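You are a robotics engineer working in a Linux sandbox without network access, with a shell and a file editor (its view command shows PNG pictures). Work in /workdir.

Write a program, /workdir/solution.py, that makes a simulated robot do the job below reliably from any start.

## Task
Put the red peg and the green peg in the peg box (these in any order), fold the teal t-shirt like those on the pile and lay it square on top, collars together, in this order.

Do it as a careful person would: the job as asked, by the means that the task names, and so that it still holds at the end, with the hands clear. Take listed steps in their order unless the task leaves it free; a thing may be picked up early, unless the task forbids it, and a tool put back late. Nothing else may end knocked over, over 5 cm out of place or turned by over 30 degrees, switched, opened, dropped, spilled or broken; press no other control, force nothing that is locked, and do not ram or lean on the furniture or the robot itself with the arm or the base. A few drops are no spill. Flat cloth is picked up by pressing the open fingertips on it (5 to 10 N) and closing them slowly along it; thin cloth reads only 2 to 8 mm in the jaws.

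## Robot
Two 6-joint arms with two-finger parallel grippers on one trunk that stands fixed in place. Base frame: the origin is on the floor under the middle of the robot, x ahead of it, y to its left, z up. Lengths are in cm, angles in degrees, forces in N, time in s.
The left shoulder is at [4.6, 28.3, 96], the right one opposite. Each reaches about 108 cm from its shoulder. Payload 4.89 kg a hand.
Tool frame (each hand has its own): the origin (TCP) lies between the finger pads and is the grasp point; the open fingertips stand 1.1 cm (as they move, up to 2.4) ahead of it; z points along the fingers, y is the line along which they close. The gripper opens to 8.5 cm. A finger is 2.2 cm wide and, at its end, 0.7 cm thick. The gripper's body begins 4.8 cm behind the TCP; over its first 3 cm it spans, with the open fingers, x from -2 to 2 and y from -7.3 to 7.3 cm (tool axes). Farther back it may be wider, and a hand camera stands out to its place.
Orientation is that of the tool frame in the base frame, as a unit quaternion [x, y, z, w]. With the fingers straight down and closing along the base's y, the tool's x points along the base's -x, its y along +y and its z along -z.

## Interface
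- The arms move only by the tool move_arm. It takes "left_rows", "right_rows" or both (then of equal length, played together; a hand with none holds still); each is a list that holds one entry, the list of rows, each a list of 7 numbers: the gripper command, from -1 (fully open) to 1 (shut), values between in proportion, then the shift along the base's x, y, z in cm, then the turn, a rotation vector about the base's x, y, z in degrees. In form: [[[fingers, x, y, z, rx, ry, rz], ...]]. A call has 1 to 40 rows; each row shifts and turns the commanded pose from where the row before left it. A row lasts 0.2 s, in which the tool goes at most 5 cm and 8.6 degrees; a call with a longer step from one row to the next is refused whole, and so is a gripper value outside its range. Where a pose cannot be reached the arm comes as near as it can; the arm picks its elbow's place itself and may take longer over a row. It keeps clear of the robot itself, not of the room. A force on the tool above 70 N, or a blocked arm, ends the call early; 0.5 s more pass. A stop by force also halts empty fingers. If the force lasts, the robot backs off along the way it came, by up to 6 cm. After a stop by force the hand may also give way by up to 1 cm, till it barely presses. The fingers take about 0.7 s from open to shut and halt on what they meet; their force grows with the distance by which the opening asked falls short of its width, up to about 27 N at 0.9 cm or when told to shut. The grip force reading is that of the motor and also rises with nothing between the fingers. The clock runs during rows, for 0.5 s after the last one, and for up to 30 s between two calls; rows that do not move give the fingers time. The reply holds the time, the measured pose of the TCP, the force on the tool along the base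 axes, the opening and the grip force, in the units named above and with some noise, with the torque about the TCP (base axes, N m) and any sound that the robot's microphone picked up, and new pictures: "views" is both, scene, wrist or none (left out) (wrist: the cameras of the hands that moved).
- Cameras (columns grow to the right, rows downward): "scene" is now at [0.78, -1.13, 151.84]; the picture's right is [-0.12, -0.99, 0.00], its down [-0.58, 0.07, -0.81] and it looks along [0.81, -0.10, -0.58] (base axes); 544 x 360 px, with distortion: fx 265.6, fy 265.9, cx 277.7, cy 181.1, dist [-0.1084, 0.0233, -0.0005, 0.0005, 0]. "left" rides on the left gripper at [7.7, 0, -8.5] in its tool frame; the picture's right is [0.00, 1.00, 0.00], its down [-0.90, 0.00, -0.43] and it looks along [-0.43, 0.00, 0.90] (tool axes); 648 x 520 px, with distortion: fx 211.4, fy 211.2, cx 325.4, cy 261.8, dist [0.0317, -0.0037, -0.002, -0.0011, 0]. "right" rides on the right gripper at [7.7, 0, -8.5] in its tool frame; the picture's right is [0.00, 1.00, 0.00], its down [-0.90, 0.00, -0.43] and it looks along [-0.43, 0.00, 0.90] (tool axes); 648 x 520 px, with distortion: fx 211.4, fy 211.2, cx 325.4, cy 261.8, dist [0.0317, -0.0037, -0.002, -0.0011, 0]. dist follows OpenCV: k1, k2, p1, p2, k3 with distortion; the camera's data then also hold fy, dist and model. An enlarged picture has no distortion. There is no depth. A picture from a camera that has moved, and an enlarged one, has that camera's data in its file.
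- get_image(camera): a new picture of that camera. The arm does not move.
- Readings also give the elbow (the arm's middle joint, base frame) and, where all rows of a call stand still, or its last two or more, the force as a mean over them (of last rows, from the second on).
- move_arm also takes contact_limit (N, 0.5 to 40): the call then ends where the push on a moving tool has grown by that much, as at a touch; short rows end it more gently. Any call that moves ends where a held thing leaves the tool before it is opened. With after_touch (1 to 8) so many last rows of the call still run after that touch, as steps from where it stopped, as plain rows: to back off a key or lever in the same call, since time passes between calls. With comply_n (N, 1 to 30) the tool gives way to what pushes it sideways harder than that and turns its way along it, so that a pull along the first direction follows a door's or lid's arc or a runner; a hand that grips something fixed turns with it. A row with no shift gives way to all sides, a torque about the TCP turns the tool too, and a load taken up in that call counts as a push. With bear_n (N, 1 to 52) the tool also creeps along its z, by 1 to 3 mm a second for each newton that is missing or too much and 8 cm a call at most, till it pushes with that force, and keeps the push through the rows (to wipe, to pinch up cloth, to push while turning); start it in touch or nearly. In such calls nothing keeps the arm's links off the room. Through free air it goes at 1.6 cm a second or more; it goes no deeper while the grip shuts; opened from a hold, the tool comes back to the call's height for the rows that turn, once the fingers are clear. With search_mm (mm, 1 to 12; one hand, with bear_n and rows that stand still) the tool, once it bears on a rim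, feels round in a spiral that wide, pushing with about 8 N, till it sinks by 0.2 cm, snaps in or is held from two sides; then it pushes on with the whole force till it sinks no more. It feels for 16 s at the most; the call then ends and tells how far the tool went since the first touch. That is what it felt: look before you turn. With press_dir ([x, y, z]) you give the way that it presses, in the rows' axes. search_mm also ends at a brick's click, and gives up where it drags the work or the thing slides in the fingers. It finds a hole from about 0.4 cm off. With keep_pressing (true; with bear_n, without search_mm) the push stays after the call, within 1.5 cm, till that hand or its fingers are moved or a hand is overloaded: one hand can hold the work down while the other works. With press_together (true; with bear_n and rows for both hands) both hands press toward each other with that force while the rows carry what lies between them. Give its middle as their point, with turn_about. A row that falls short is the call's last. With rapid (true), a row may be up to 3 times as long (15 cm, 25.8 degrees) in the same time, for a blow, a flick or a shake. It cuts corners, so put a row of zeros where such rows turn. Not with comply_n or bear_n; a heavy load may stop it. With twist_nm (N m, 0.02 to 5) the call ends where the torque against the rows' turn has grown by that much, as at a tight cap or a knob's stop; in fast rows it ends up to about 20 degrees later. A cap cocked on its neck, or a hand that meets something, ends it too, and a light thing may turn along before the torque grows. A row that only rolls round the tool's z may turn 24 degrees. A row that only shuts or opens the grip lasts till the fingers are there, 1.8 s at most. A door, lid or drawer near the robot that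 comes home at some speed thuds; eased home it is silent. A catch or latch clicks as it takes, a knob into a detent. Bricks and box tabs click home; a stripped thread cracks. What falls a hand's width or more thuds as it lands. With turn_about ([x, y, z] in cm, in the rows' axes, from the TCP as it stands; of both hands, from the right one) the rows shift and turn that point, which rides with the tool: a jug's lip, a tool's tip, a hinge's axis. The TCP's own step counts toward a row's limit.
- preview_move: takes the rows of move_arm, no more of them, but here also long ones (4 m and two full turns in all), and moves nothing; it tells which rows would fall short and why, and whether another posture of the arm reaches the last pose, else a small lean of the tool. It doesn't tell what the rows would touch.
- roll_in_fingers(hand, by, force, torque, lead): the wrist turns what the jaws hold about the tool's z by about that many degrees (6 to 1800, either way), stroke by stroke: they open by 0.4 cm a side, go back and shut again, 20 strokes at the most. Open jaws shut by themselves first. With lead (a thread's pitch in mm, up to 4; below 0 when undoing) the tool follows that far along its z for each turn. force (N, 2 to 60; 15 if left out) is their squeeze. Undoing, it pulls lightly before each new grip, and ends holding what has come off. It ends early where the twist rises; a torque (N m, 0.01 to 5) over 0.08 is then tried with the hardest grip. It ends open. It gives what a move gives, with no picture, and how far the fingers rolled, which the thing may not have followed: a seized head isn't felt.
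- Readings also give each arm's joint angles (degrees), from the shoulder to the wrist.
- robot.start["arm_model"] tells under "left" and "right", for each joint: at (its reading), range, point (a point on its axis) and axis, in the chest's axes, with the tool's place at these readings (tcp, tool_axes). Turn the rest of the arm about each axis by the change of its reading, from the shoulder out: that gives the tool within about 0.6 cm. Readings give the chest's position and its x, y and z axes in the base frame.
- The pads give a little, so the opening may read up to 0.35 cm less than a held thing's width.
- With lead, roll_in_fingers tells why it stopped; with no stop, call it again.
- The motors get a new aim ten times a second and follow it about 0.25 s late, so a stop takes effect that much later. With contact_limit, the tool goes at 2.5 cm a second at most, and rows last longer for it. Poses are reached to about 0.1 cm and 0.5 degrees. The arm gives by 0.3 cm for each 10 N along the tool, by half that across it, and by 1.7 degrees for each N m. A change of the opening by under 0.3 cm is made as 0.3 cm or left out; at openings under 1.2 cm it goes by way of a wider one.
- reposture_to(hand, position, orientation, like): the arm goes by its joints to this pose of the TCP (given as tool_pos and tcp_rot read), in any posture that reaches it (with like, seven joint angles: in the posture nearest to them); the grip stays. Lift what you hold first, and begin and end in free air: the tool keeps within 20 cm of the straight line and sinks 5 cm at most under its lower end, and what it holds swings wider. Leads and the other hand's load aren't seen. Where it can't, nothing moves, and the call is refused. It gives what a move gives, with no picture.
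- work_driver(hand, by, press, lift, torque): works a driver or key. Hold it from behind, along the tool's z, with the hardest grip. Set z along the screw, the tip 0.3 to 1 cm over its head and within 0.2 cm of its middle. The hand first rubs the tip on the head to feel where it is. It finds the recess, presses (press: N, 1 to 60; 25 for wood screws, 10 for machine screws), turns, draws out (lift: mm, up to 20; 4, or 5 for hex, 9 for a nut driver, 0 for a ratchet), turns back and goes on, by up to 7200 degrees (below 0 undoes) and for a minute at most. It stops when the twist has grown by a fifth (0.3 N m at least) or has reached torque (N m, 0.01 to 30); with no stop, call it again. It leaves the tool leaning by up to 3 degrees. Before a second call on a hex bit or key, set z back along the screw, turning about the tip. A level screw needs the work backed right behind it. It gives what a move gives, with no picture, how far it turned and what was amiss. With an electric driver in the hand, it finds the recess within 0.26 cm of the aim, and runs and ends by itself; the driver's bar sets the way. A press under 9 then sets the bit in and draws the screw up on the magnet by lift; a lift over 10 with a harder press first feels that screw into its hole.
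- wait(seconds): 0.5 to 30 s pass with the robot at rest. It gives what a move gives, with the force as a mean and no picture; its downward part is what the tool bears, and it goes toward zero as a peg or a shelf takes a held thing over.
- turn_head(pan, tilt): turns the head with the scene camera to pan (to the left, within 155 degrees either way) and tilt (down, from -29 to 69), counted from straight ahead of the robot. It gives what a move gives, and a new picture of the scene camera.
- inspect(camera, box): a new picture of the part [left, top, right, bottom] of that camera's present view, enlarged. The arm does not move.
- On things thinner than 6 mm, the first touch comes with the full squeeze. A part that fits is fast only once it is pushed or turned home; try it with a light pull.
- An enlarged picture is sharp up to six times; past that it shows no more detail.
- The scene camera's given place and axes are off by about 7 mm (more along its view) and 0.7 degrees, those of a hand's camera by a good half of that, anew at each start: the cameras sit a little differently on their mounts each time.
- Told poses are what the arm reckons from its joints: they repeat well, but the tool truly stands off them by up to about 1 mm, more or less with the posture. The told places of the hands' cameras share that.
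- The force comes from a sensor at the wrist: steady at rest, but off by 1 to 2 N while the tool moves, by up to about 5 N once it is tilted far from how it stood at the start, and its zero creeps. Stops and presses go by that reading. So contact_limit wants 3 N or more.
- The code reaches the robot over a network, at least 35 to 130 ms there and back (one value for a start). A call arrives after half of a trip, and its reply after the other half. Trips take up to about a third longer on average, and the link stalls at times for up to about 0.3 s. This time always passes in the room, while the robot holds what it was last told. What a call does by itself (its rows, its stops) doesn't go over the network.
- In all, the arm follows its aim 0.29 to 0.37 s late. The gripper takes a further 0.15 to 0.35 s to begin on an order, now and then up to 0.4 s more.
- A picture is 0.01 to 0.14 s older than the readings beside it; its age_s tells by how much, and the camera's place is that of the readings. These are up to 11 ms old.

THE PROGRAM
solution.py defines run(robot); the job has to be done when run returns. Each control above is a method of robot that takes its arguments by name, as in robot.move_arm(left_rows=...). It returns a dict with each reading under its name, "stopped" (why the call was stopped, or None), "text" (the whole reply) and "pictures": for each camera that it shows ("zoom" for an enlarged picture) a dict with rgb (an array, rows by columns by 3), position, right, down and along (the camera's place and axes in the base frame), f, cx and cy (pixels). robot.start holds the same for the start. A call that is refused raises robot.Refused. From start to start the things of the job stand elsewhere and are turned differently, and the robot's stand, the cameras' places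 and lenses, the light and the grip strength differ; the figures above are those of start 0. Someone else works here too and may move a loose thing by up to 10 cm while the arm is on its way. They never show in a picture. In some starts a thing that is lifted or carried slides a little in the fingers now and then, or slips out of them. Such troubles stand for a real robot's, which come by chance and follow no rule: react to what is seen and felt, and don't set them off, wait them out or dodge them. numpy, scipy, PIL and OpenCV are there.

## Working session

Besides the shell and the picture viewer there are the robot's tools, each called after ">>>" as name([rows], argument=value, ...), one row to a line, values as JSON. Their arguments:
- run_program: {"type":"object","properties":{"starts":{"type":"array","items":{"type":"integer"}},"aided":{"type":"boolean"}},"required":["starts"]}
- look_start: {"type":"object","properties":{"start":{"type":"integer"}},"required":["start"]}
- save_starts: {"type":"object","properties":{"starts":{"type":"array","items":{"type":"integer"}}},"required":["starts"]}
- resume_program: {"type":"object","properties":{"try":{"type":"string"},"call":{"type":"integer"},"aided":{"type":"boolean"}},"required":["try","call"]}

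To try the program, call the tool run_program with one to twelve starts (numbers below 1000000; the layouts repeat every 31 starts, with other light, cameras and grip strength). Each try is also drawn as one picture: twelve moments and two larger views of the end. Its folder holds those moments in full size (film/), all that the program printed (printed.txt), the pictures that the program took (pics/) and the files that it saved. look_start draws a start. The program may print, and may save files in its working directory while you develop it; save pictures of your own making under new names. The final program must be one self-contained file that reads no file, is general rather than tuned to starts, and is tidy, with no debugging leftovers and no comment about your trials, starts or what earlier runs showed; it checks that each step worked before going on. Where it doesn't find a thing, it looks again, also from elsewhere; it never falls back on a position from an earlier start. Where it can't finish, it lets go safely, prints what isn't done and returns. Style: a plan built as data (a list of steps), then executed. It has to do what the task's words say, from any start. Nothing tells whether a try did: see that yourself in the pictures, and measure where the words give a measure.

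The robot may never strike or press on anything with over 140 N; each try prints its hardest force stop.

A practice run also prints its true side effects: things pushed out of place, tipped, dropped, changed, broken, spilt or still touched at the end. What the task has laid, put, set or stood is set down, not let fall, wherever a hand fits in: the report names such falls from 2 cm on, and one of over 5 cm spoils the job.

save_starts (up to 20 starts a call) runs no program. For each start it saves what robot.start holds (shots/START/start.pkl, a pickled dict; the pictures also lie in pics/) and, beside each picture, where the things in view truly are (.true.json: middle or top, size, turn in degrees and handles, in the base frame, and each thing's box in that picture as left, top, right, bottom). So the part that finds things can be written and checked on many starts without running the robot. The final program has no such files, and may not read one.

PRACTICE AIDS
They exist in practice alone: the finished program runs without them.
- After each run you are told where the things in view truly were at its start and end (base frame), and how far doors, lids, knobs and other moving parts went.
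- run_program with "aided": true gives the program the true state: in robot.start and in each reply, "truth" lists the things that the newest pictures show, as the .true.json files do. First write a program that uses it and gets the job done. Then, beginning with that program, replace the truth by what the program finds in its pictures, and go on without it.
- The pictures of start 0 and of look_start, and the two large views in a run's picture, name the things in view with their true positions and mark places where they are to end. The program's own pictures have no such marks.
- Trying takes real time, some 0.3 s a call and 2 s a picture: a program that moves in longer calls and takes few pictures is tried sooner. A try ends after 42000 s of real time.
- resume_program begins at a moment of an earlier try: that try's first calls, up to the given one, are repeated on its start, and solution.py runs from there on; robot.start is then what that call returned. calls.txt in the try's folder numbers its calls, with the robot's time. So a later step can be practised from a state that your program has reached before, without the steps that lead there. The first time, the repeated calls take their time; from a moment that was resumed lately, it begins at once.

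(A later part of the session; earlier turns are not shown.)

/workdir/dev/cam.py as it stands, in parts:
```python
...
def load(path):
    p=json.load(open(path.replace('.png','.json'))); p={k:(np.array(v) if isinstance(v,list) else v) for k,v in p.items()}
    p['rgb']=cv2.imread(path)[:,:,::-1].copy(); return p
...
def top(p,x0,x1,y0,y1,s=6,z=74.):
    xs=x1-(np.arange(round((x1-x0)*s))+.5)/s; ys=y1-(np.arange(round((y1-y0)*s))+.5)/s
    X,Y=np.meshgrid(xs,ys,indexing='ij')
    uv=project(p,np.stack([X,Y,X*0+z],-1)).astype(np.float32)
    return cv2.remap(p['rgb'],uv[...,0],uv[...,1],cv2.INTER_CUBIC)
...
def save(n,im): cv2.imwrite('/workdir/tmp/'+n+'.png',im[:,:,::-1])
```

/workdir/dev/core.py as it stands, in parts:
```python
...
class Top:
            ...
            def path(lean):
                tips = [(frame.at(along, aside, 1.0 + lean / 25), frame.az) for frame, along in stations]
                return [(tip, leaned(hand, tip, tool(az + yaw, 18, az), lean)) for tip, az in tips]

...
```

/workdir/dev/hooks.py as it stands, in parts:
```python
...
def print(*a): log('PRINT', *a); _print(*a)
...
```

View /workdir/tmp/a.png

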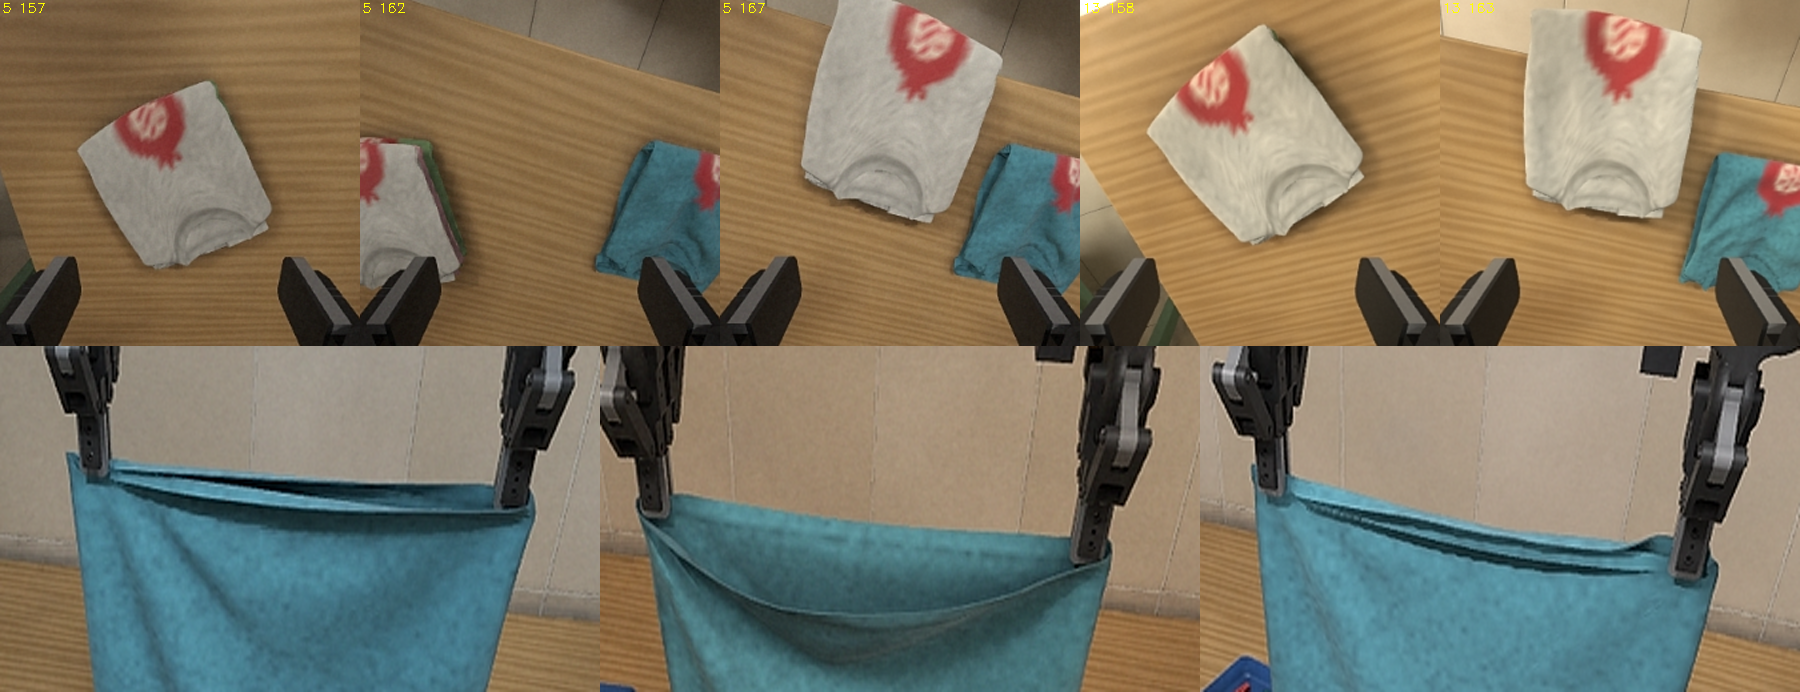

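```bash
cd /workdir/dev; rm -f ../tmp/a.png; python3 - <<'E'
import glob,re,os
from cam import *
T=[]
for s,a,b in ((16,93,125),(16,126,160),(16,161,190),(5,236,275),(5,276,300),(2,206,270),(2,271,305),(13,203,245)):
    fs=[f for f in sorted(glob.glob(f'../runs/016_start{s}/*.pkl')) if a<=int(os.path.basename(f)[:3])<=b and re.search(r'\d_take_loose|\d_trail|see_hem|z_lay_str',f)]
    keep=[];k=0
    for f in fs:
        if 'z_lay' in f:
            k+=1
            if k%3!=1: continue
        keep.append(f)
    keep=keep[-7:]; row=[]
    for f in keep:
        im=pickle.load(open(f,'rb'))['rgb']
        if 'z_' not in f: im=im[40:380,110:540]
        im=cv2.resize(im,(256,200),interpolation=cv2.INTER_AREA); cv2.putText(im,f'{s} {os.path.basename(f)[:-4]}',(2,12),0,.42,(255,255,0),1); row.append(im)
    row+=[row[0]*0]*(7-len(row)); T.append(np.hstack(row))
save('a',np.vstack(T))
E
```

```text
(no output)
```

View /workdir/tmp/a.png

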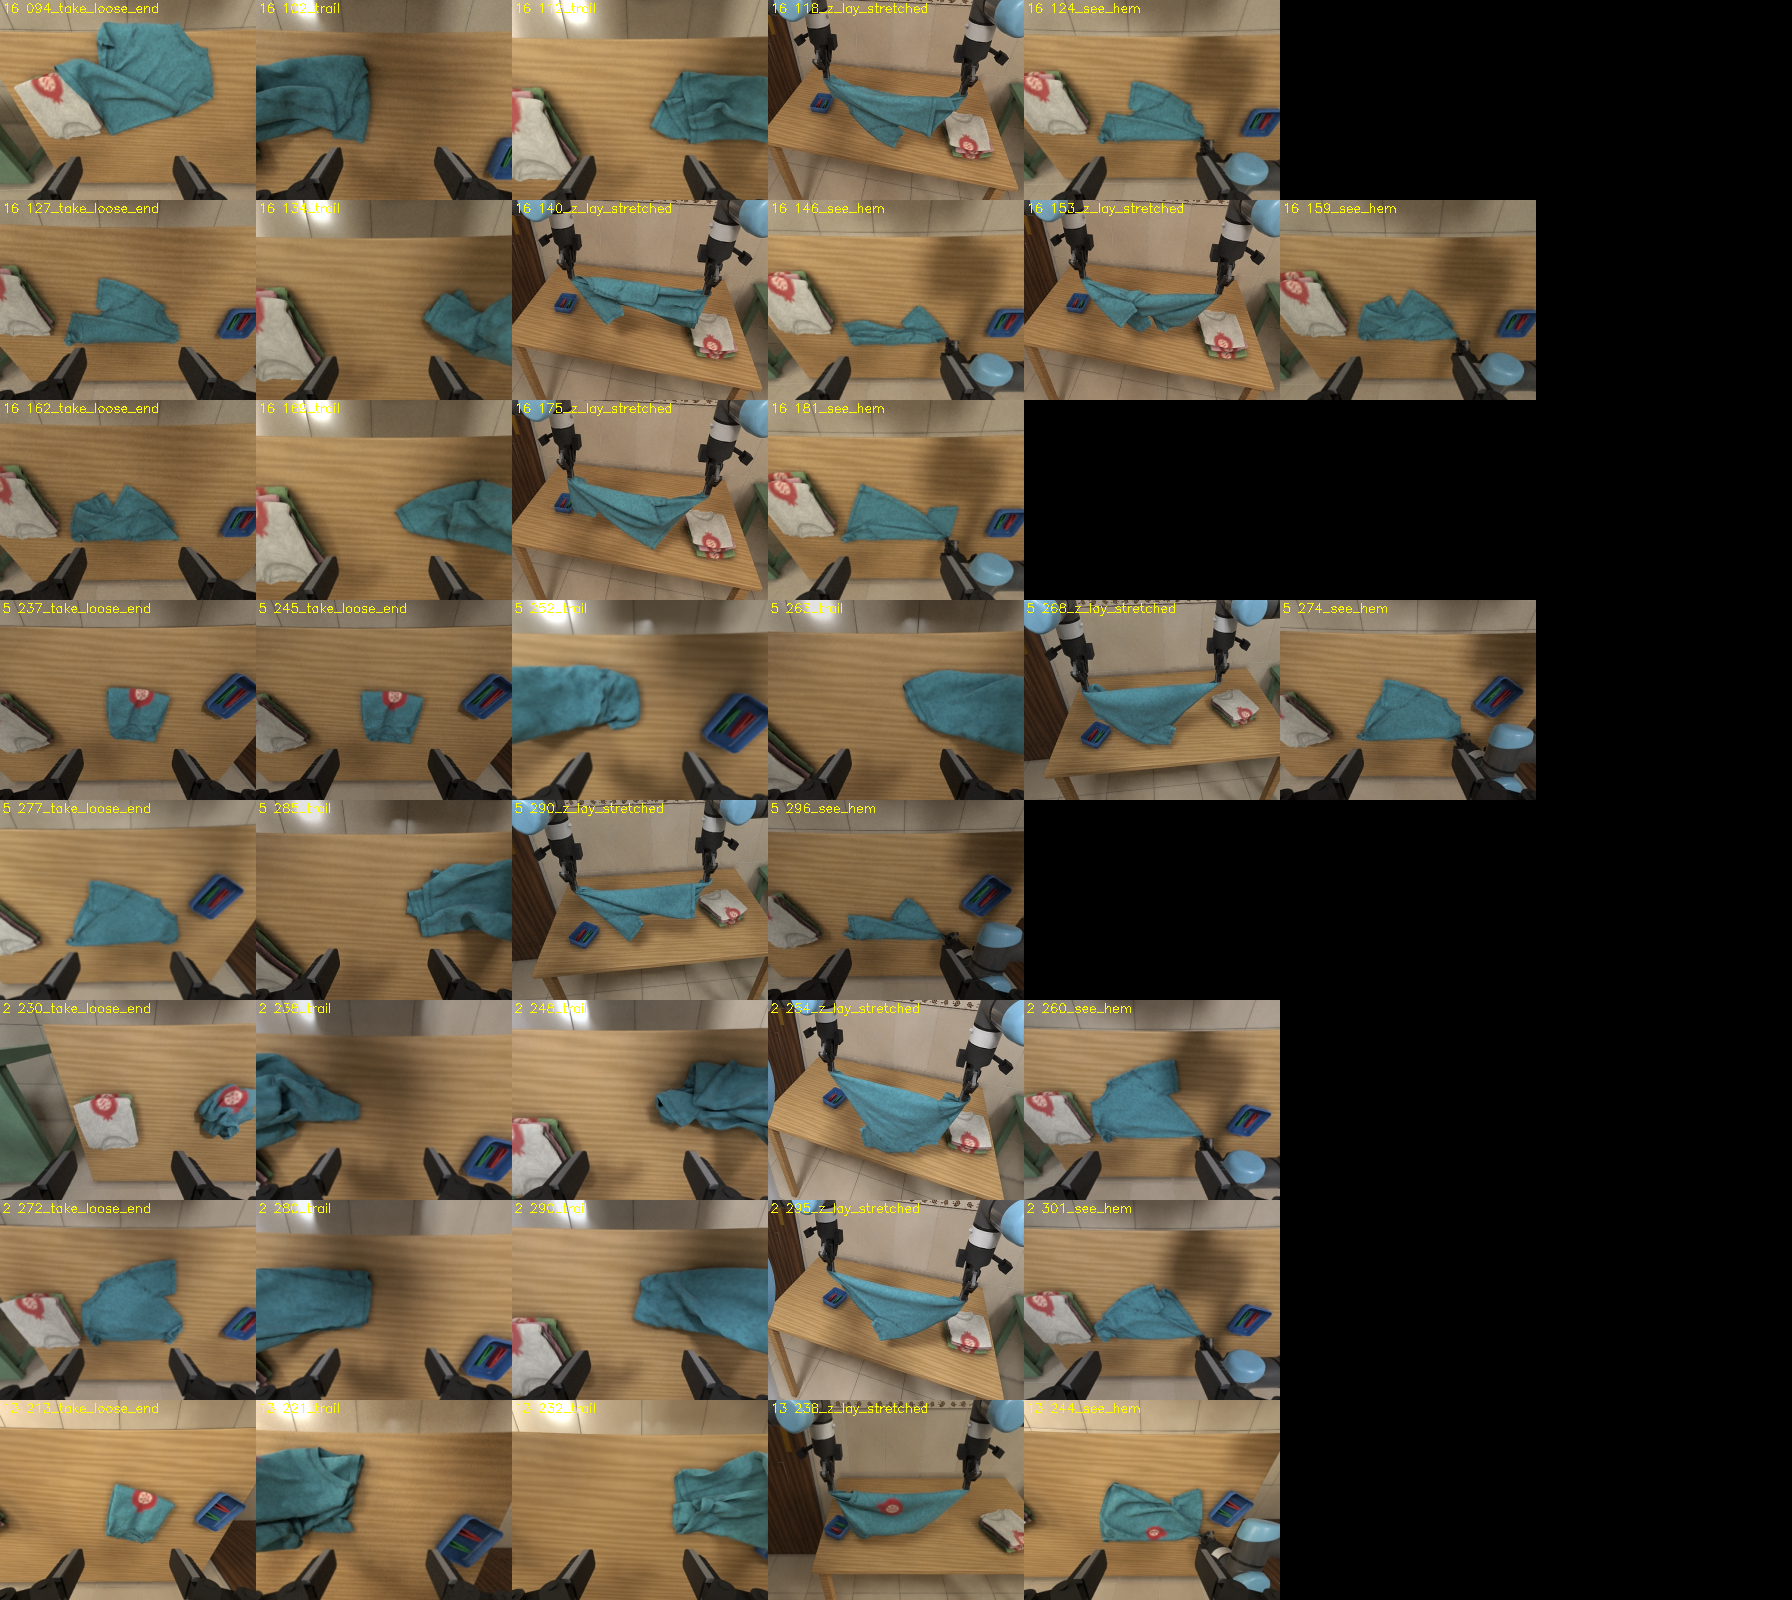

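```bash
cd /workdir/dev; rm -f ../tmp/a.png; python3 - <<'E'
import glob,re,os
from cam import *
T=[]
for r,s,n in (('016',2,'205'),('016',13,'368')):
    p=pickle.load(open(glob.glob(f'../runs/{r}_start{s}/{n}_*.pkl')[0],'rb'))
    for t in p['truth']:
        if 'shirt' in t['name']: print({k:v for k,v in t.items() if k!='box'})
    c=[t for t in p['truth'] if 'teal' in t['name']][0]['centre']
    im=top(p,c[0]-18,c[0]+18,c[1]-18,c[1]+18,s=14,z=81.5).copy(); T.append(np.clip(im*1.3,0,255).astype(np.uint8))
for r,s,n in (('016',2,'201'),('016',13,'364')):
    p=pickle.load(open(glob.glob(f'../runs/{r}_start{s}/{n}_*.pkl')[0],'rb')); T.append(cv2.resize(p['rgb'],(504,504)))
save('a',np.vstack([np.hstack(T[:2]),np.hstack(T[2:])]))
E
grep -n "take_peg\|carry_peg\|let_go" ../runs/016_start5/log.txt | cut -c1-170 | sed -n 7,24p;  grep -l "left the tool" ../runs/*/log.txt; grep -h "left the tool" ../runs/*/log.txt | grep -v PRINT | cut -c1-150
```

```text
{'name': 'teal t-shirt', 'centre': [68.2, -12.3, 81.6], 'corners': [[78.2, -23.0, 83.2], [79.7, -3.4, 81.4], [59.8, 0.1, 81.8], [57.9, -23.2, 81.7]], 'top_z': 84.4, 'own_corners': [[79.0, -11.0, 81.0], [77.8, -17.5, 80.5], [67.2, -19.2, 81.9], [67.4, -4.4, 81.1]], 'lies_open': 0.28, 'neck': [79.2, -12.9, 81.3]}
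{'name': 'folded t-shirt', 'centre': [69.3, -12.3, 79.2], 'size': [21.5, 24.4, 2.1], 'yaw': -95.0, 'tilt': 0, 'foot_top_z': [78.1, 80.2]}
{'name': 'folded t-shirt', 'centre': [70.1, -12.9, 77.1], 'size': [21.5, 24.4, 2.1], 'yaw': -94.0, 'tilt': 0, 'foot_top_z': [75.9, 78.3]}
{'name': 'folded t-shirt', 'centre': [69.7, -12.5, 75.0], 'size': [21.5, 24.4, 2.1], 'yaw': -96.0, 'tilt': 0, 'foot_top_z': [73.8, 76.2]}
{'name': 'teal t-shirt', 'centre': [68.8, -32.7, 81.5], 'corners': [[59.7, -44.7, 82.3], [81.4, -42.7, 80.7], [80.9, -24.0, 80.4], [58.7, -21.5, 81.9]], 'top_z': 84.2, 'own_corners': [[77.3, -30.6, 81.9], [79.0, -37.6, 81.7], [70.5, -37.7, 80.8], [68.8, -29.5, 80.8]], 'lies_open': 0.28, 'neck': [79.9, -32.9, 80.7]}
{'name': 'folded t-shirt', 'centre': [69.7, -33.1, 79.2], 'size': [21.5, 24.4, 2.1], 'yaw': -87.0, 'tilt': 0, 'foot_top_z': [78.1, 80.2]}
{'name': 'folded t-shirt', 'centre': [71.0, -32.8, 77.1], 'size': [21.5, 24.4, 2.1], 'yaw': -86.0, 'tilt': 0, 'foot_top_z': [75.9, 78.3]}
{'name': 'folded t-shirt', 'centre': [70.5, -32.7, 75.0], 'size': [21.5, 24.4, 2.1], 'yaw': -87.0, 'tilt': 0, 'foot_top_z': [73.8, 76.2]}
26:21 stow_peg.carry_peg n1 t30.1 r155 l[82.8,30.1,82.3] F[0.0,-1.0,0.0] o1.40  
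27:22 stow_peg.carry_peg n11 t34.1 r168 l[82.9,30.2,77.2] F[1.0,0.0,1.0] o1.40  
28:23 stow_peg.carry_peg n4 t35.7 r173 l[82.8,30.1,85.2] F[0.0,0.0,0.0] o2.89  
38:33 PIC 033_take_peg right t0.0
40:34 stow_peg.take_peg n1 t45.8 r206 r[83.7,-24.8,80.0] F[0.0,0.0,0.0] o4.63  
41:35 stow_peg.take_peg n8 t48.1 r214 r[83.7,-24.8,76.5] F[-0.0,0.0,-0.0] o4.63  
42:36 stow_peg.take_peg n3 t50.2 r220 r[83.7,-24.8,76.8] F[0.0,0.0,-1.0] o1.43  
43:37 stow_peg.carry_peg n15 t54.0 r235 r[68.6,-9.0,81.5] F[0.0,0.0,-1.0] o1.43  
44:38 stow_peg.carry_peg n1 t55.0 r240 r[68.7,-9.1,81.8] F[0.0,1.0,-1.0] o1.43  
45:39 stow_peg.carry_peg n10 t57.9 r252 r[68.6,-9.0,76.8] F[-0.0,1.0,-0.0] o1.43  
46:40 stow_peg.carry_peg n4 t59.5 r258 r[68.6,-9.0,84.7] F[0.0,1.0,-0.0] o2.89  
51:46 PIC 046_take_peg left t0.0
53:47 stow_peg.take_peg n1 t68.5 r290 l[68.7,-9.0,80.0] F[0.0,-0.0,0.0] o4.63  
54:48 stow_peg.take_peg n7 t70.8 r295 l[68.7,-8.9,76.5] F[0.0,-1.0,1.0] o4.63  
55:49 stow_peg.take_peg n3 t72.8 r304 l[68.7,-9.0,76.8] F[-0.0,0.0,0.0] o1.43  
56:50 stow_peg.carry_peg n11 t76.0 r317 l[82.8,28.7,85.5] F[-0.0,-0.0,-0.0] o1.43  
57:51 PIC 051_carry_peg left t0.0
59:52 stow_peg.carry_peg n1 t77.1 r323 l[81.0,26.6,82.2] F[-0.0,-0.0,-0.0] o1.43  
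../runs/009_start4/log.txt
../runs/015_start0/log.txt
../runs/016_start2/log.txt
58 over n=11 t=131.2 real=2038 | r [90.8, -25.2, 79.8] F[0.8, -0.5, 0.9] o0.00 g35 stopped in row 3 (right hand): the held thing left the tool; the co
101 turn_over n21 t165.7 r1640 l[77.4,12.8,90.8] F[-0.0,0.0,-1.0] o0.00 r[81.7,-17.8,90.8] F[0.0,-0.0,-1.0] o0.20 stopped in row 4 (left hand): the he
265 take_corner.pinch n7 t483.2 r7904 r[76.6,-5.7,77.8] F[0.0,1.0,0.0] o0.00 stopped in row 7 (right hand): the held thing left the tool; the commande
```

View /workdir/tmp/a.png

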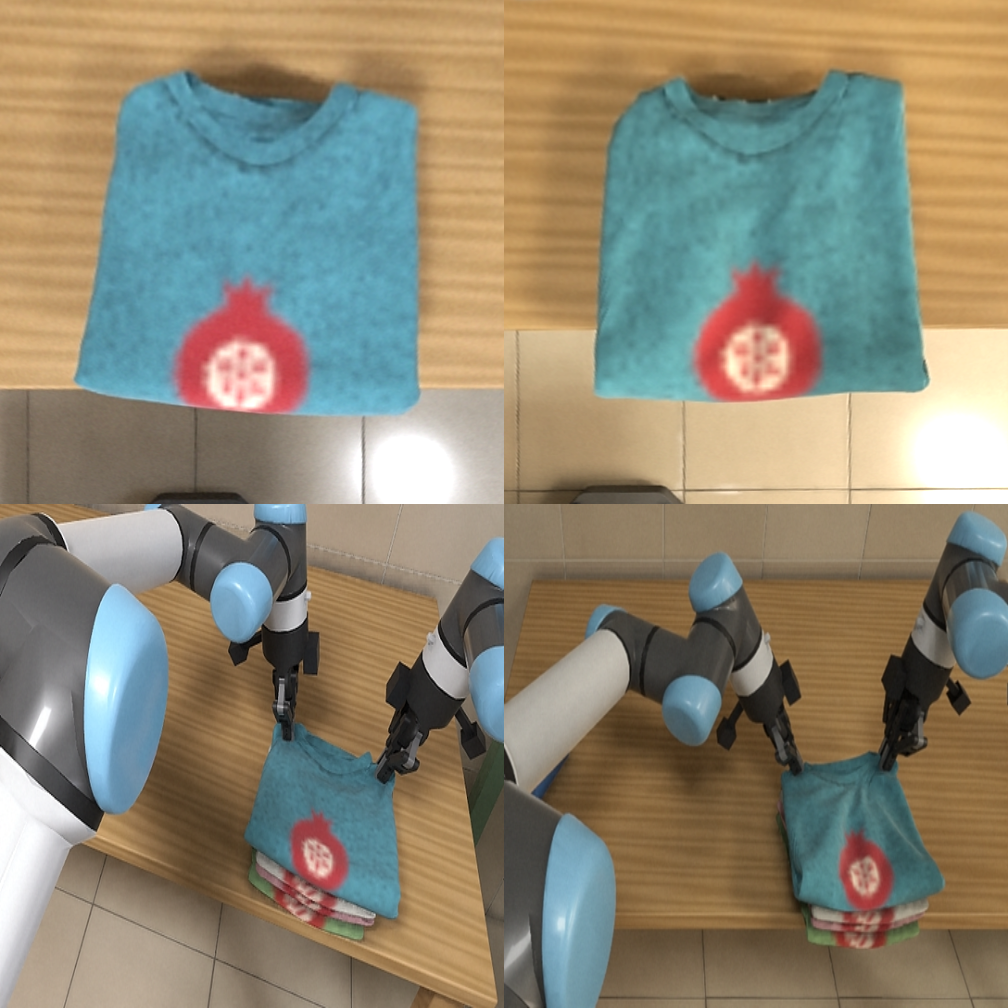

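```bash
cd /workdir/dev; rm -f ../tmp/a.png; python3 tv2.py 016 9,16,2,5,13,0 see_hem 1 -2 14 -26 24 17 2 74.4
```

```text
(no output)
```

View /workdir/tmp/a.png

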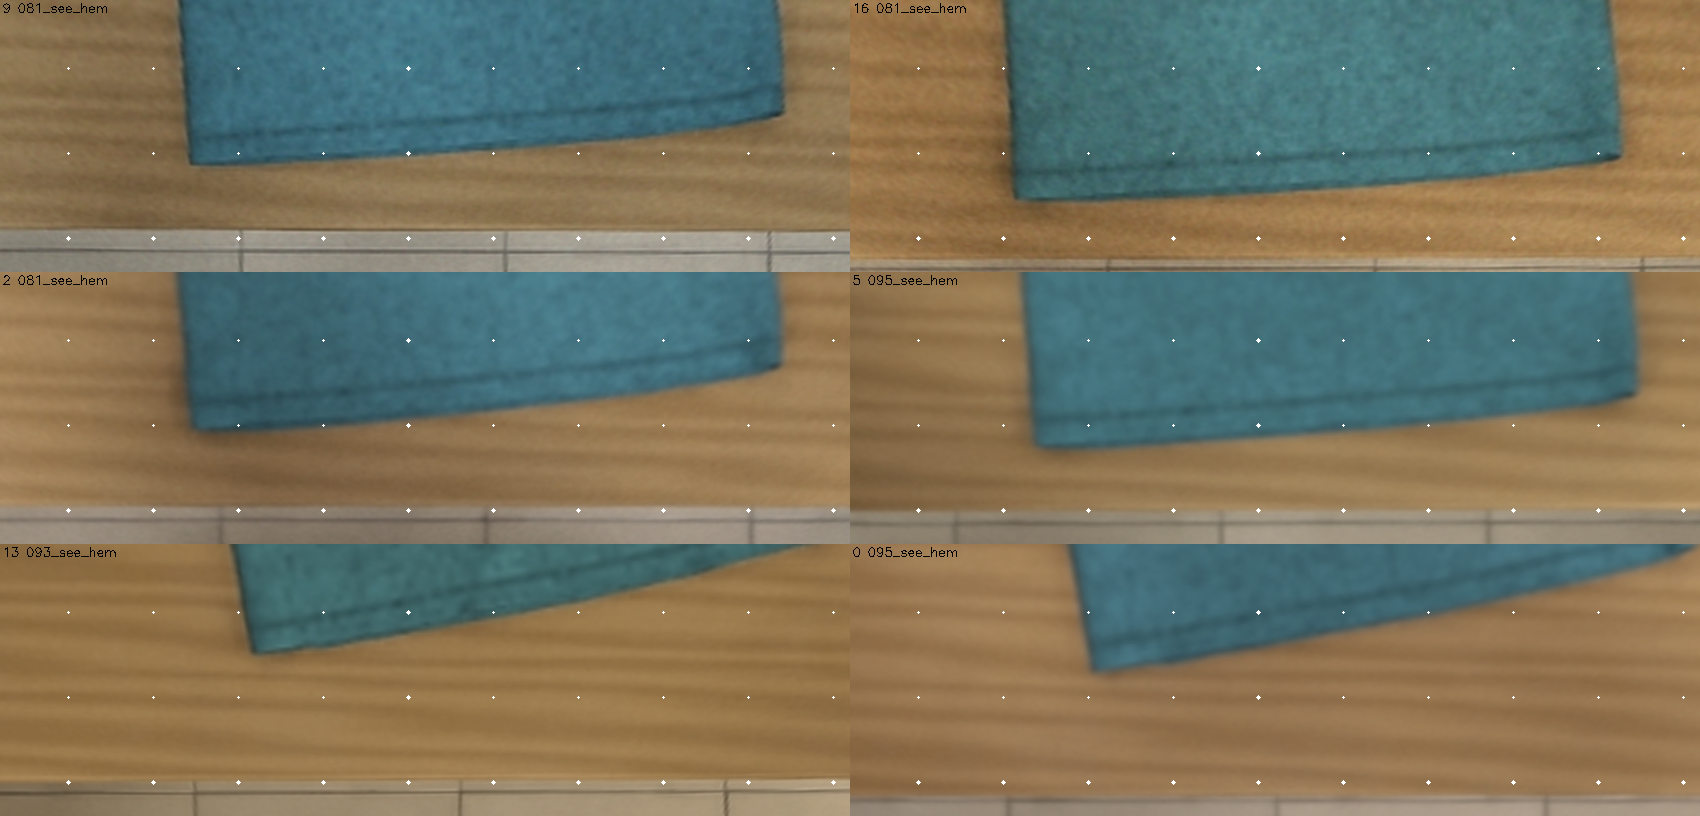

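```bash
cd /workdir/dev; rm -f ../tmp/a.png; ls ../shots/22 ../shots/22/pics; python3 - <<'E'
import json,glob,pickle
from cam import *
T=[]
for s in (22,29):
    st=pickle.load(open(f'../shots/{s}/start.pkl','rb'))
    for f in sorted(glob.glob(f'../shots/{s}/pics/*scene*.true.json')):
        d=json.load(open(f)); d=d if isinstance(d,list) else d.get('things',d)
        for t in d: print(s,{k:v for k,v in t.items() if k in('name','centre','yaw','size','own_corners','top')})
    p=st['pictures']['scene']; im=top(p,10,150,-110,110,s=4,z=74).copy()
    for x in range(20,150,10):
        for y in range(-100,110,10): cv2.circle(im,(int((110-y)*4),int((150-x)*4)),1+(y==0 or x==100),(255,255,255),-1)
    for b in (42,-42): cv2.circle(im,(int((110-b)*4),int((150-6)*4)),int(100*4),(255,255,0),1)
    T.append(im)
save('a',np.hstack(T))
E
cat mockall.sh; sed -n 1,200p mock.py | cut -c1-220
```

```text
../shots/22:
pics
start.pkl

../shots/22/pics:
000_left.json
000_left.png
000_left.true.json
000_right.json
000_right.png
000_right.true.json
000_scene.json
000_scene.png
000_scene.true.json
22 {'name': 'red peg', 'centre': [85.1, -13.7, 74.8], 'size': [7.2, 1.6, 1.6], 'yaw': -21.0}
22 {'name': 'eid pegs', 'top': [101.9, -7.0, 74.4], 'size': [10.4, 12.4], 'yaw': -168.0}
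22 {'name': 'green peg', 'centre': [65.5, -35.1, 74.8], 'size': [7.2, 1.6, 1.6], 'yaw': -76.0}
22 {'name': 'teal t-shirt', 'centre': [83.2, -39.1, 76.6], 'own_corners': [[77.7, -36.8, 74.6], [82.8, -35.3, 74.2], [81.5, -42.1, 74.1], [93.4, -28.7, 74.7]]}
22 {'name': 'folded t-shirt', 'centre': [59.9, -71.6, 79.2], 'size': [21.5, 24.4, 2.1], 'yaw': -114.0}
22 {'name': 'folded t-shirt', 'centre': [60.8, -72.3, 77.1], 'size': [21.5, 24.4, 2.1], 'yaw': -113.0}
22 {'name': 'folded t-shirt', 'centre': [60.6, -71.4, 75.0], 'size': [21.5, 24.4, 2.1], 'yaw': -115.0}
29 {'name': 'red peg', 'centre': [63.8, 31.8, 74.8], 'size': [7.2, 1.6, 1.6], 'yaw': 19.0}
29 {'name': 'eid pegs', 'top': [57.1, 61.8, 74.4], 'size': [10.4, 12.4], 'yaw': -85.0}
29 {'name': 'green peg', 'centre': [88.7, 9.0, 74.8], 'size': [7.2, 1.6, 1.6], 'yaw': 66.0}
29 {'name': 'teal t-shirt', 'centre': [81.5, 33.7, 76.6], 'own_corners': [[79.2, 28.2, 74.6], [77.8, 33.3, 74.2], [84.5, 32.0, 74.1], [71.1, 43.9, 74.7]]}
29 {'name': 'peg box', 'centre': [57.1, 61.8, 75.7], 'size': [11.0, 13.0, 3.5], 'yaw': -85.0}
#!/bin/bash
cd /workdir/dev; L=${@:-$(seq 0 30)}; A=(); B=(); i=0; for n in $L; do if ((i++%2)); then A+=($n); else B+=($n); fi; done
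(MD=mock OMP_NUM_THREADS=1 python3 mock.py ${A[@]} > ../tmp/m1.txt 2>&1 &  MD=mock2 OMP_NUM_THREADS=1 python3 mock.py ${B[@]} > ../tmp/m2.txt 2>&1; wait); cat ../tmp/m1.txt ../tmp/m2.txt | sort -n | cut -c1-260
import sys,os,pickle,json,io,contextlib,numpy as np,cv2
from scipy.spatial.transform import Rotation as Rot
from lay import layout
import core as C
from core import vec,Frame,Rect,UP,heading,gap,wrap
COL=dict(table=(165,125,80),floor=(150,138,115),teal=(80,130,135),blue=(42,70,108),red=(130,42,30),green=(60,105,55),white=(175,170,150))
HALF=[(2,0),(0,6),(4.6,14.4),(11,26.2),(21.1,20.6),(19.2,17),(46.4,17)]
def sym(h): return h+[(t,-s) for t,s in h[::-1]]
class Refused(Exception): pass
class M:
    Refused=Refused
    def __init__(s,n):
        s.start=pickle.load(open(f'/workdir/shots/{n}/start.pkl','rb')); s.st={k:v for k,v in s.start.items() if k!='pictures'}; s.st['text']=''
        th,o,eu,ev,a=layout(n); s.T=Frame((*o,74),a); s.T=s.T.moved(.5); rng=np.random.default_rng(n); s.rng=rng
        F=lambda t,d=0:Frame((*t['centre'][:2],74),t['yaw']+d)
        s.o=dict(red=F(th['red peg']),green=F(th['green peg']),box=F(th['peg box']),pile=F(th['folded t-shirt'],90) if 'folded t-shirt' in th else s.T.moved(rng.uniform(19,32),rng.uniform(-42,-36),rng.uniform(-24,24)))
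        s.home={k:s.o[k] for k in ('box','pile')}
        s.shirt=[s.T.at(24+a,b,.5) for a,b in ((0,14.6),(6,8),(11.4,3.4),(7,-6),(.6,-13.4),(-6,-8),(-12.4,-3.4),(-7,7))]; s.print=None; s.held={}; s.w={h:8.5 for h in C.HANDS}; s.worst={}; s.folds=0; s.pan=0; s.onpile=No
    def tip(s,h): R=Rot.from_quat(s.st[h+'_tcp_rot']); return vec(*s.st[h+'_tool_pos'])+C.tip_lead(s.w[h])*R.apply(UP),R
    def hf(s,h): p,R=s.tip(h); return Frame((*p[:2],74),C.azimuth(R.as_matrix()[:,1]))
    def draw(s): s.shirt=[s.S.at(t,x,.5) for t,x in sym(s.form)]
    def stack(s):
        f=sys._getframe(2); d={}
        while f: d.setdefault(f.f_code.co_name,f.f_locals); f=f.f_back
        return d
    def move_arm(s,rapid=False,contact_limit=None,**kw):
        st=s.stack(); hs=[h for h in C.HANDS if h+'_rows' in kw]; n=len(kw[hs[0]+'_rows'][0]); assert 1<=n<=40; s.st['stopped']=None; s.calls+=1
        nm=[k for k in st if k not in ('move','travel','call','f','view','pinch','press')][0]+('~' if 'travel' in st else '')
        job=st['move']['self'] and [v['self'] for v in st.values() if type(v.get('self')).__name__=='Job'][0]
        for i in range(n):
            for h in hs:
                r=kw[h+'_rows'][0][i]; assert np.linalg.norm(r[1:4])<=(15 if rapid else 5) and np.linalg.norm(r[4:])<=(25.8 if rapid else 8.6) and -1<=r[0]<=1,r
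                s.st[h+'_tool_pos']=(vec(*s.st[h+'_tool_pos'])+r[1:4]).tolist(); s.st[h+'_tcp_rot']=(Rot.from_rotvec(r[4:],degrees=True)*Rot.from_quat(s.st[h+'_tcp_rot'])).as_quat()
                w0=s.w[h]; s.w[h]=w=(1-r[0])*4.25; p,R=s.tip(h); m=C.slack(h,p,R)
                if m<-0.15: s.worst[nm+':'+h[0]]=min(s.worst.get(nm+':'+h[0],9),round(m,1))
                cam=p-2.4*R.apply(UP)+R.apply(vec(7.7,0,-8.5))
                if cam[2]<74+3.9 and s.T.local(cam)[0]>-2: s.worst[nm+':cam']=round(cam[2]-74,1)
                onp=(np.abs(s.o['pile'].local(p))<(12,10.7)).all(); floor=80.2 if onp else 74
                def grab(*ks): s.held[h]=[(k,s.hf(h).local(s.o[k].origin),s.o[k].az-s.hf(h).az) for k in ks]
                s.st[h+'_opening']=max(w,s.st[h+'_opening'] if h in s.held and w<.01 else 0)
                if w<.01<=w0:
                    k=[k for k in ('red','green') if gap(s.o[k].origin,p)<1.5 and p[2]<75.3]
                    if k: grab(k[0]); s.st[h+'_opening']=1.4
                    elif 'move_box' in st: grab('box',*[k for k in ('red','green') if gap(s.o[k].origin,s.o['box'].origin)<5]); s.st[h+'_opening']=.3
                    elif 'pinch' in st: grab(); s.st[h+'_opening']=.25
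                if w0<.01<=w and h in s.held:
                    del s.held[h]; L=job.lane
                    PK=sym([(-12,10.4),(12,10.4)])
                    if h=='right' and 'lay_stretched' in st:
                        S=L.moved(51,-3,180+s.rng.uniform(-8,8)); s.shirt=[S.at(t,x,.5) for t,x in sym([(12,0),(12,25),(22.1,20.6),(21.2,17.2),(48.7,17.2)])]; s.print=S.moved(21.7)
                    if h=='right' and 'turn_over' in st:
                        s.print=None; s.S=L.moved(L.local(p)[0]+1-48.7,.5,1); s.form=[(1.1,0),(0,5.5),(4.1,14.4),(9,22),(21.5,17.5),(48.7,17.2)]; s.draw(); s.folds=0
                    if 'fold_in' in st:
                        s.folds+=1
                        if s.folds==2: s.form=[(1.1,0),(0,5.5),(4.1,14.4),(9,22),(21.5,17.5),(25,16),(44,10.2),(48.7,10.2)]; s.draw()
                        if s.folds==4: s.form=[(1.1,0),(0,5.5),(2.2,10.2),(48.7,10.2)]; s.draw()
                    if h=='right' and 'fold_half' in st: s.shirt=[s.S.at(t+17,x,1) for t,x in PK]
                    if h=='right' and 'stack' in st: s.onpile=PK
                    if 'clear_pile' in st: s.onpile=None; s.shirt=[L.at(24+a,6+b,.5) for a,b in ((0,14.6),(6,8),(11.4,3.4),(7,-6),(.6,-13.4),(-6,-8),(-12.4,-3.4),(-7,7))]
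                if 'slide_on' in st and 'press' not in st and 'travel' not in st and h=='left': s.S=Frame(s.S.origin+vec(r[1],r[2],0),s.S.az); s.draw()
                if 'press' in st and 'travel' not in st: s.st[h+'_wrist_force']=[0,0,7.]
                else: s.st[h+'_wrist_force']=[0,0,0.]
                th=np.radians(C.slant(R)); w1=p[2]+26.6*np.cos(th)-10*np.sin(th)-5.7
                if w1<81.2: s.worst[nm+':wrist']=min(s.worst.get(nm+':wrist',99),round(w1-74,1))
                if 'fold_half' in st and h in s.held and p[2]>90: s.shirt=[s.S.at(t,x,.5) for t,x in sym([(5,0),(5,10.4),(29,10.4)])]
                if 'stack' in st and h in s.held and p[2]>80: s.shirt=[s.S.at(t,x,.5) for t,x in sym([(10,0),(10,10.4),(14,10.4)])]
                if 'trail' in st and len(s.held)==1 and h in s.held and p[2]>105: L=job.lane; s.shirt=[L.at(15+a,C.SIDE[h]*(b+(4 if C.SIDE[h]*L.local(p)[1]>15 else 0)),.5) for a,b in ((0,-11),(4,-4),(7,12),(-7,12),(-4,-5
                if cam[2]<80.2+2.6 and (np.abs(s.o['pile'].local(cam))<(14.5,13.2)).all(): s.worst[nm+':campile']=round(cam[2]-80.2,1)
                if 'slide_pile' in st and onp and p[2]-C.corner_drop(R)<79.9 and h not in s.held: grab('pile')
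                if 'slide_pile' in st or 'track_pile' in st:
                    if p[2]>81 and h in s.held: del s.held[h]
                for k,l,a in s.held.get(h,[]): s.o[k]=s.hf(h).moved(l[0],l[1],a)
                if contact_limit and p[2]-C.corner_drop(R)<floor: s.st[h+'_tool_pos'][2]+=floor-p[2]+C.corner_drop(R); s.st['stopped']='touch'
            if s.st['stopped']: break
        if 'restore_pile' in st and 'travel' not in st: e=st['restore_pile']['self'].pile; s.o['pile']=Frame(e.origin,e.az).moved(*s.rng.normal(0,.4,2),s.rng.normal(0,1.5))
        s.st['clock']+=n*.2+.7
        return dict(s.st)
    def turn_head(s,pan,tilt): s.pan=pan; return s.get_image('scene')
    def inspect(s,camera,box): return s.get_image(camera)
    def get_image(s,camera):
        if camera=='scene': al=heading(s.pan)*.766-UP*.643; rt=heading(s.pan-90); p=dict(position=vec(1,0,151.8),right=rt,down=np.cross(al,rt),along=al,f=266,cx=272,cy=180); W,H=544,360
        else:
            R=Rot.from_quat(s.st[camera+'_tcp_rot']); p=dict(position=vec(*s.st[camera+'_tool_pos'])+R.apply(vec(7.7,0,-8.5)),right=R.apply(vec(0,1,0)),down=R.apply(vec(-.903,0,-.43)),along=R.apply(vec(-.43,0,.903)),f=21
        X,Y=np.meshgrid((np.arange(W)-p['cx'])/p['f'],(np.arange(H)-p['cy'])/p['f']); D=p['along']+X[...,None]*p['right']+Y[...,None]*p['down']; im=np.zeros((H,W,3),np.uint8); im[:]=COL['floor']
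        def draw(P,c):
            P=np.array(P); k=(P[0,2]-p['position'][2])/np.minimum(D[...,2],-1e-3); Q=p['position'][:2]+k[...,None]*D[...,:2]; lo=P[:,:2].min(0)-1; sz=((P[:,:2].max(0)+1-lo)*8).astype(int)
            m=np.zeros(sz[::-1],np.uint8); cv2.fillPoly(m,[((P[:,:2]-lo)*8).round().astype(np.int32)],1); im[cv2.remap(m,((Q-lo)*8).astype(np.float32),None,cv2.INTER_NEAREST)>0]=COL[c]
        rc=lambda f,a,b,h:[f.at(x*a/2,y*b/2,h) for x,y in ((1,1),(-1,1),(-1,-1),(1,-1))]
        draw(rc(s.T.moved(40),80,130,0),'table'); draw(rc(s.o['box'],11,13,3.5),'blue')
        for k in ('red','green'): draw(rc(s.o[k],7.2,1.6,.8),k)
        if not s.onpile: draw(s.shirt,'teal')
        if s.print: draw(rc(s.print,8,8,.5),'red')
        draw(rc(s.o['pile'],23,21.3,5.2),'white'); draw(rc(s.o['pile'].moved(-7.5),7,7,5.2),'red')
        if s.onpile: draw([s.o['pile'].at(a,b,7.2) for a,b in s.onpile],'teal')
        if camera!='scene':
            for sg in (1,-1):
                x=22*s.w[camera]/2; cv2.fillPoly(im,[np.array([(324+sg*a,b) for a,b in ((x-10,300),(x+12,300),(x+240,520),(0,520),(0,420),(x-20,400))],np.int32)],(22,22,22))
        p['rgb']=im; s.st['clock']+=.2; return dict(pictures={camera:p},text='',stopped=None)
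if __name__=='__main__':
    D='/workdir/tmp/'+os.environ.get('MD','mock'); os.makedirs(D,exist_ok=True); os.chdir(D)
    for n in sys.argv[1:]:
        os.system('rm -f *.pkl *.st'); g={'__name__':'sol'}; exec(compile(open('/workdir/solution.py').read(),'/workdir/solution.py','exec'),g); m=M(int(n)); out=io.StringIO()
        with contextlib.redirect_stdout(out): g['run'](m)
        lane=[l.strip() for l in open('log.txt') if 'lane' in l and 'F(' in l] if os.path.exists('log.txt') else ''
        print(n,'t%d c%d'%(m.st['clock'],m.calls),lane and lane[0][5:30],out.getvalue().replace('\n','|')[:130],{k:float(v) for k,v in m.worst.items()},[round(gap(m.o[k].origin,m.home[k].origin),1) for k in m.home],flush
```

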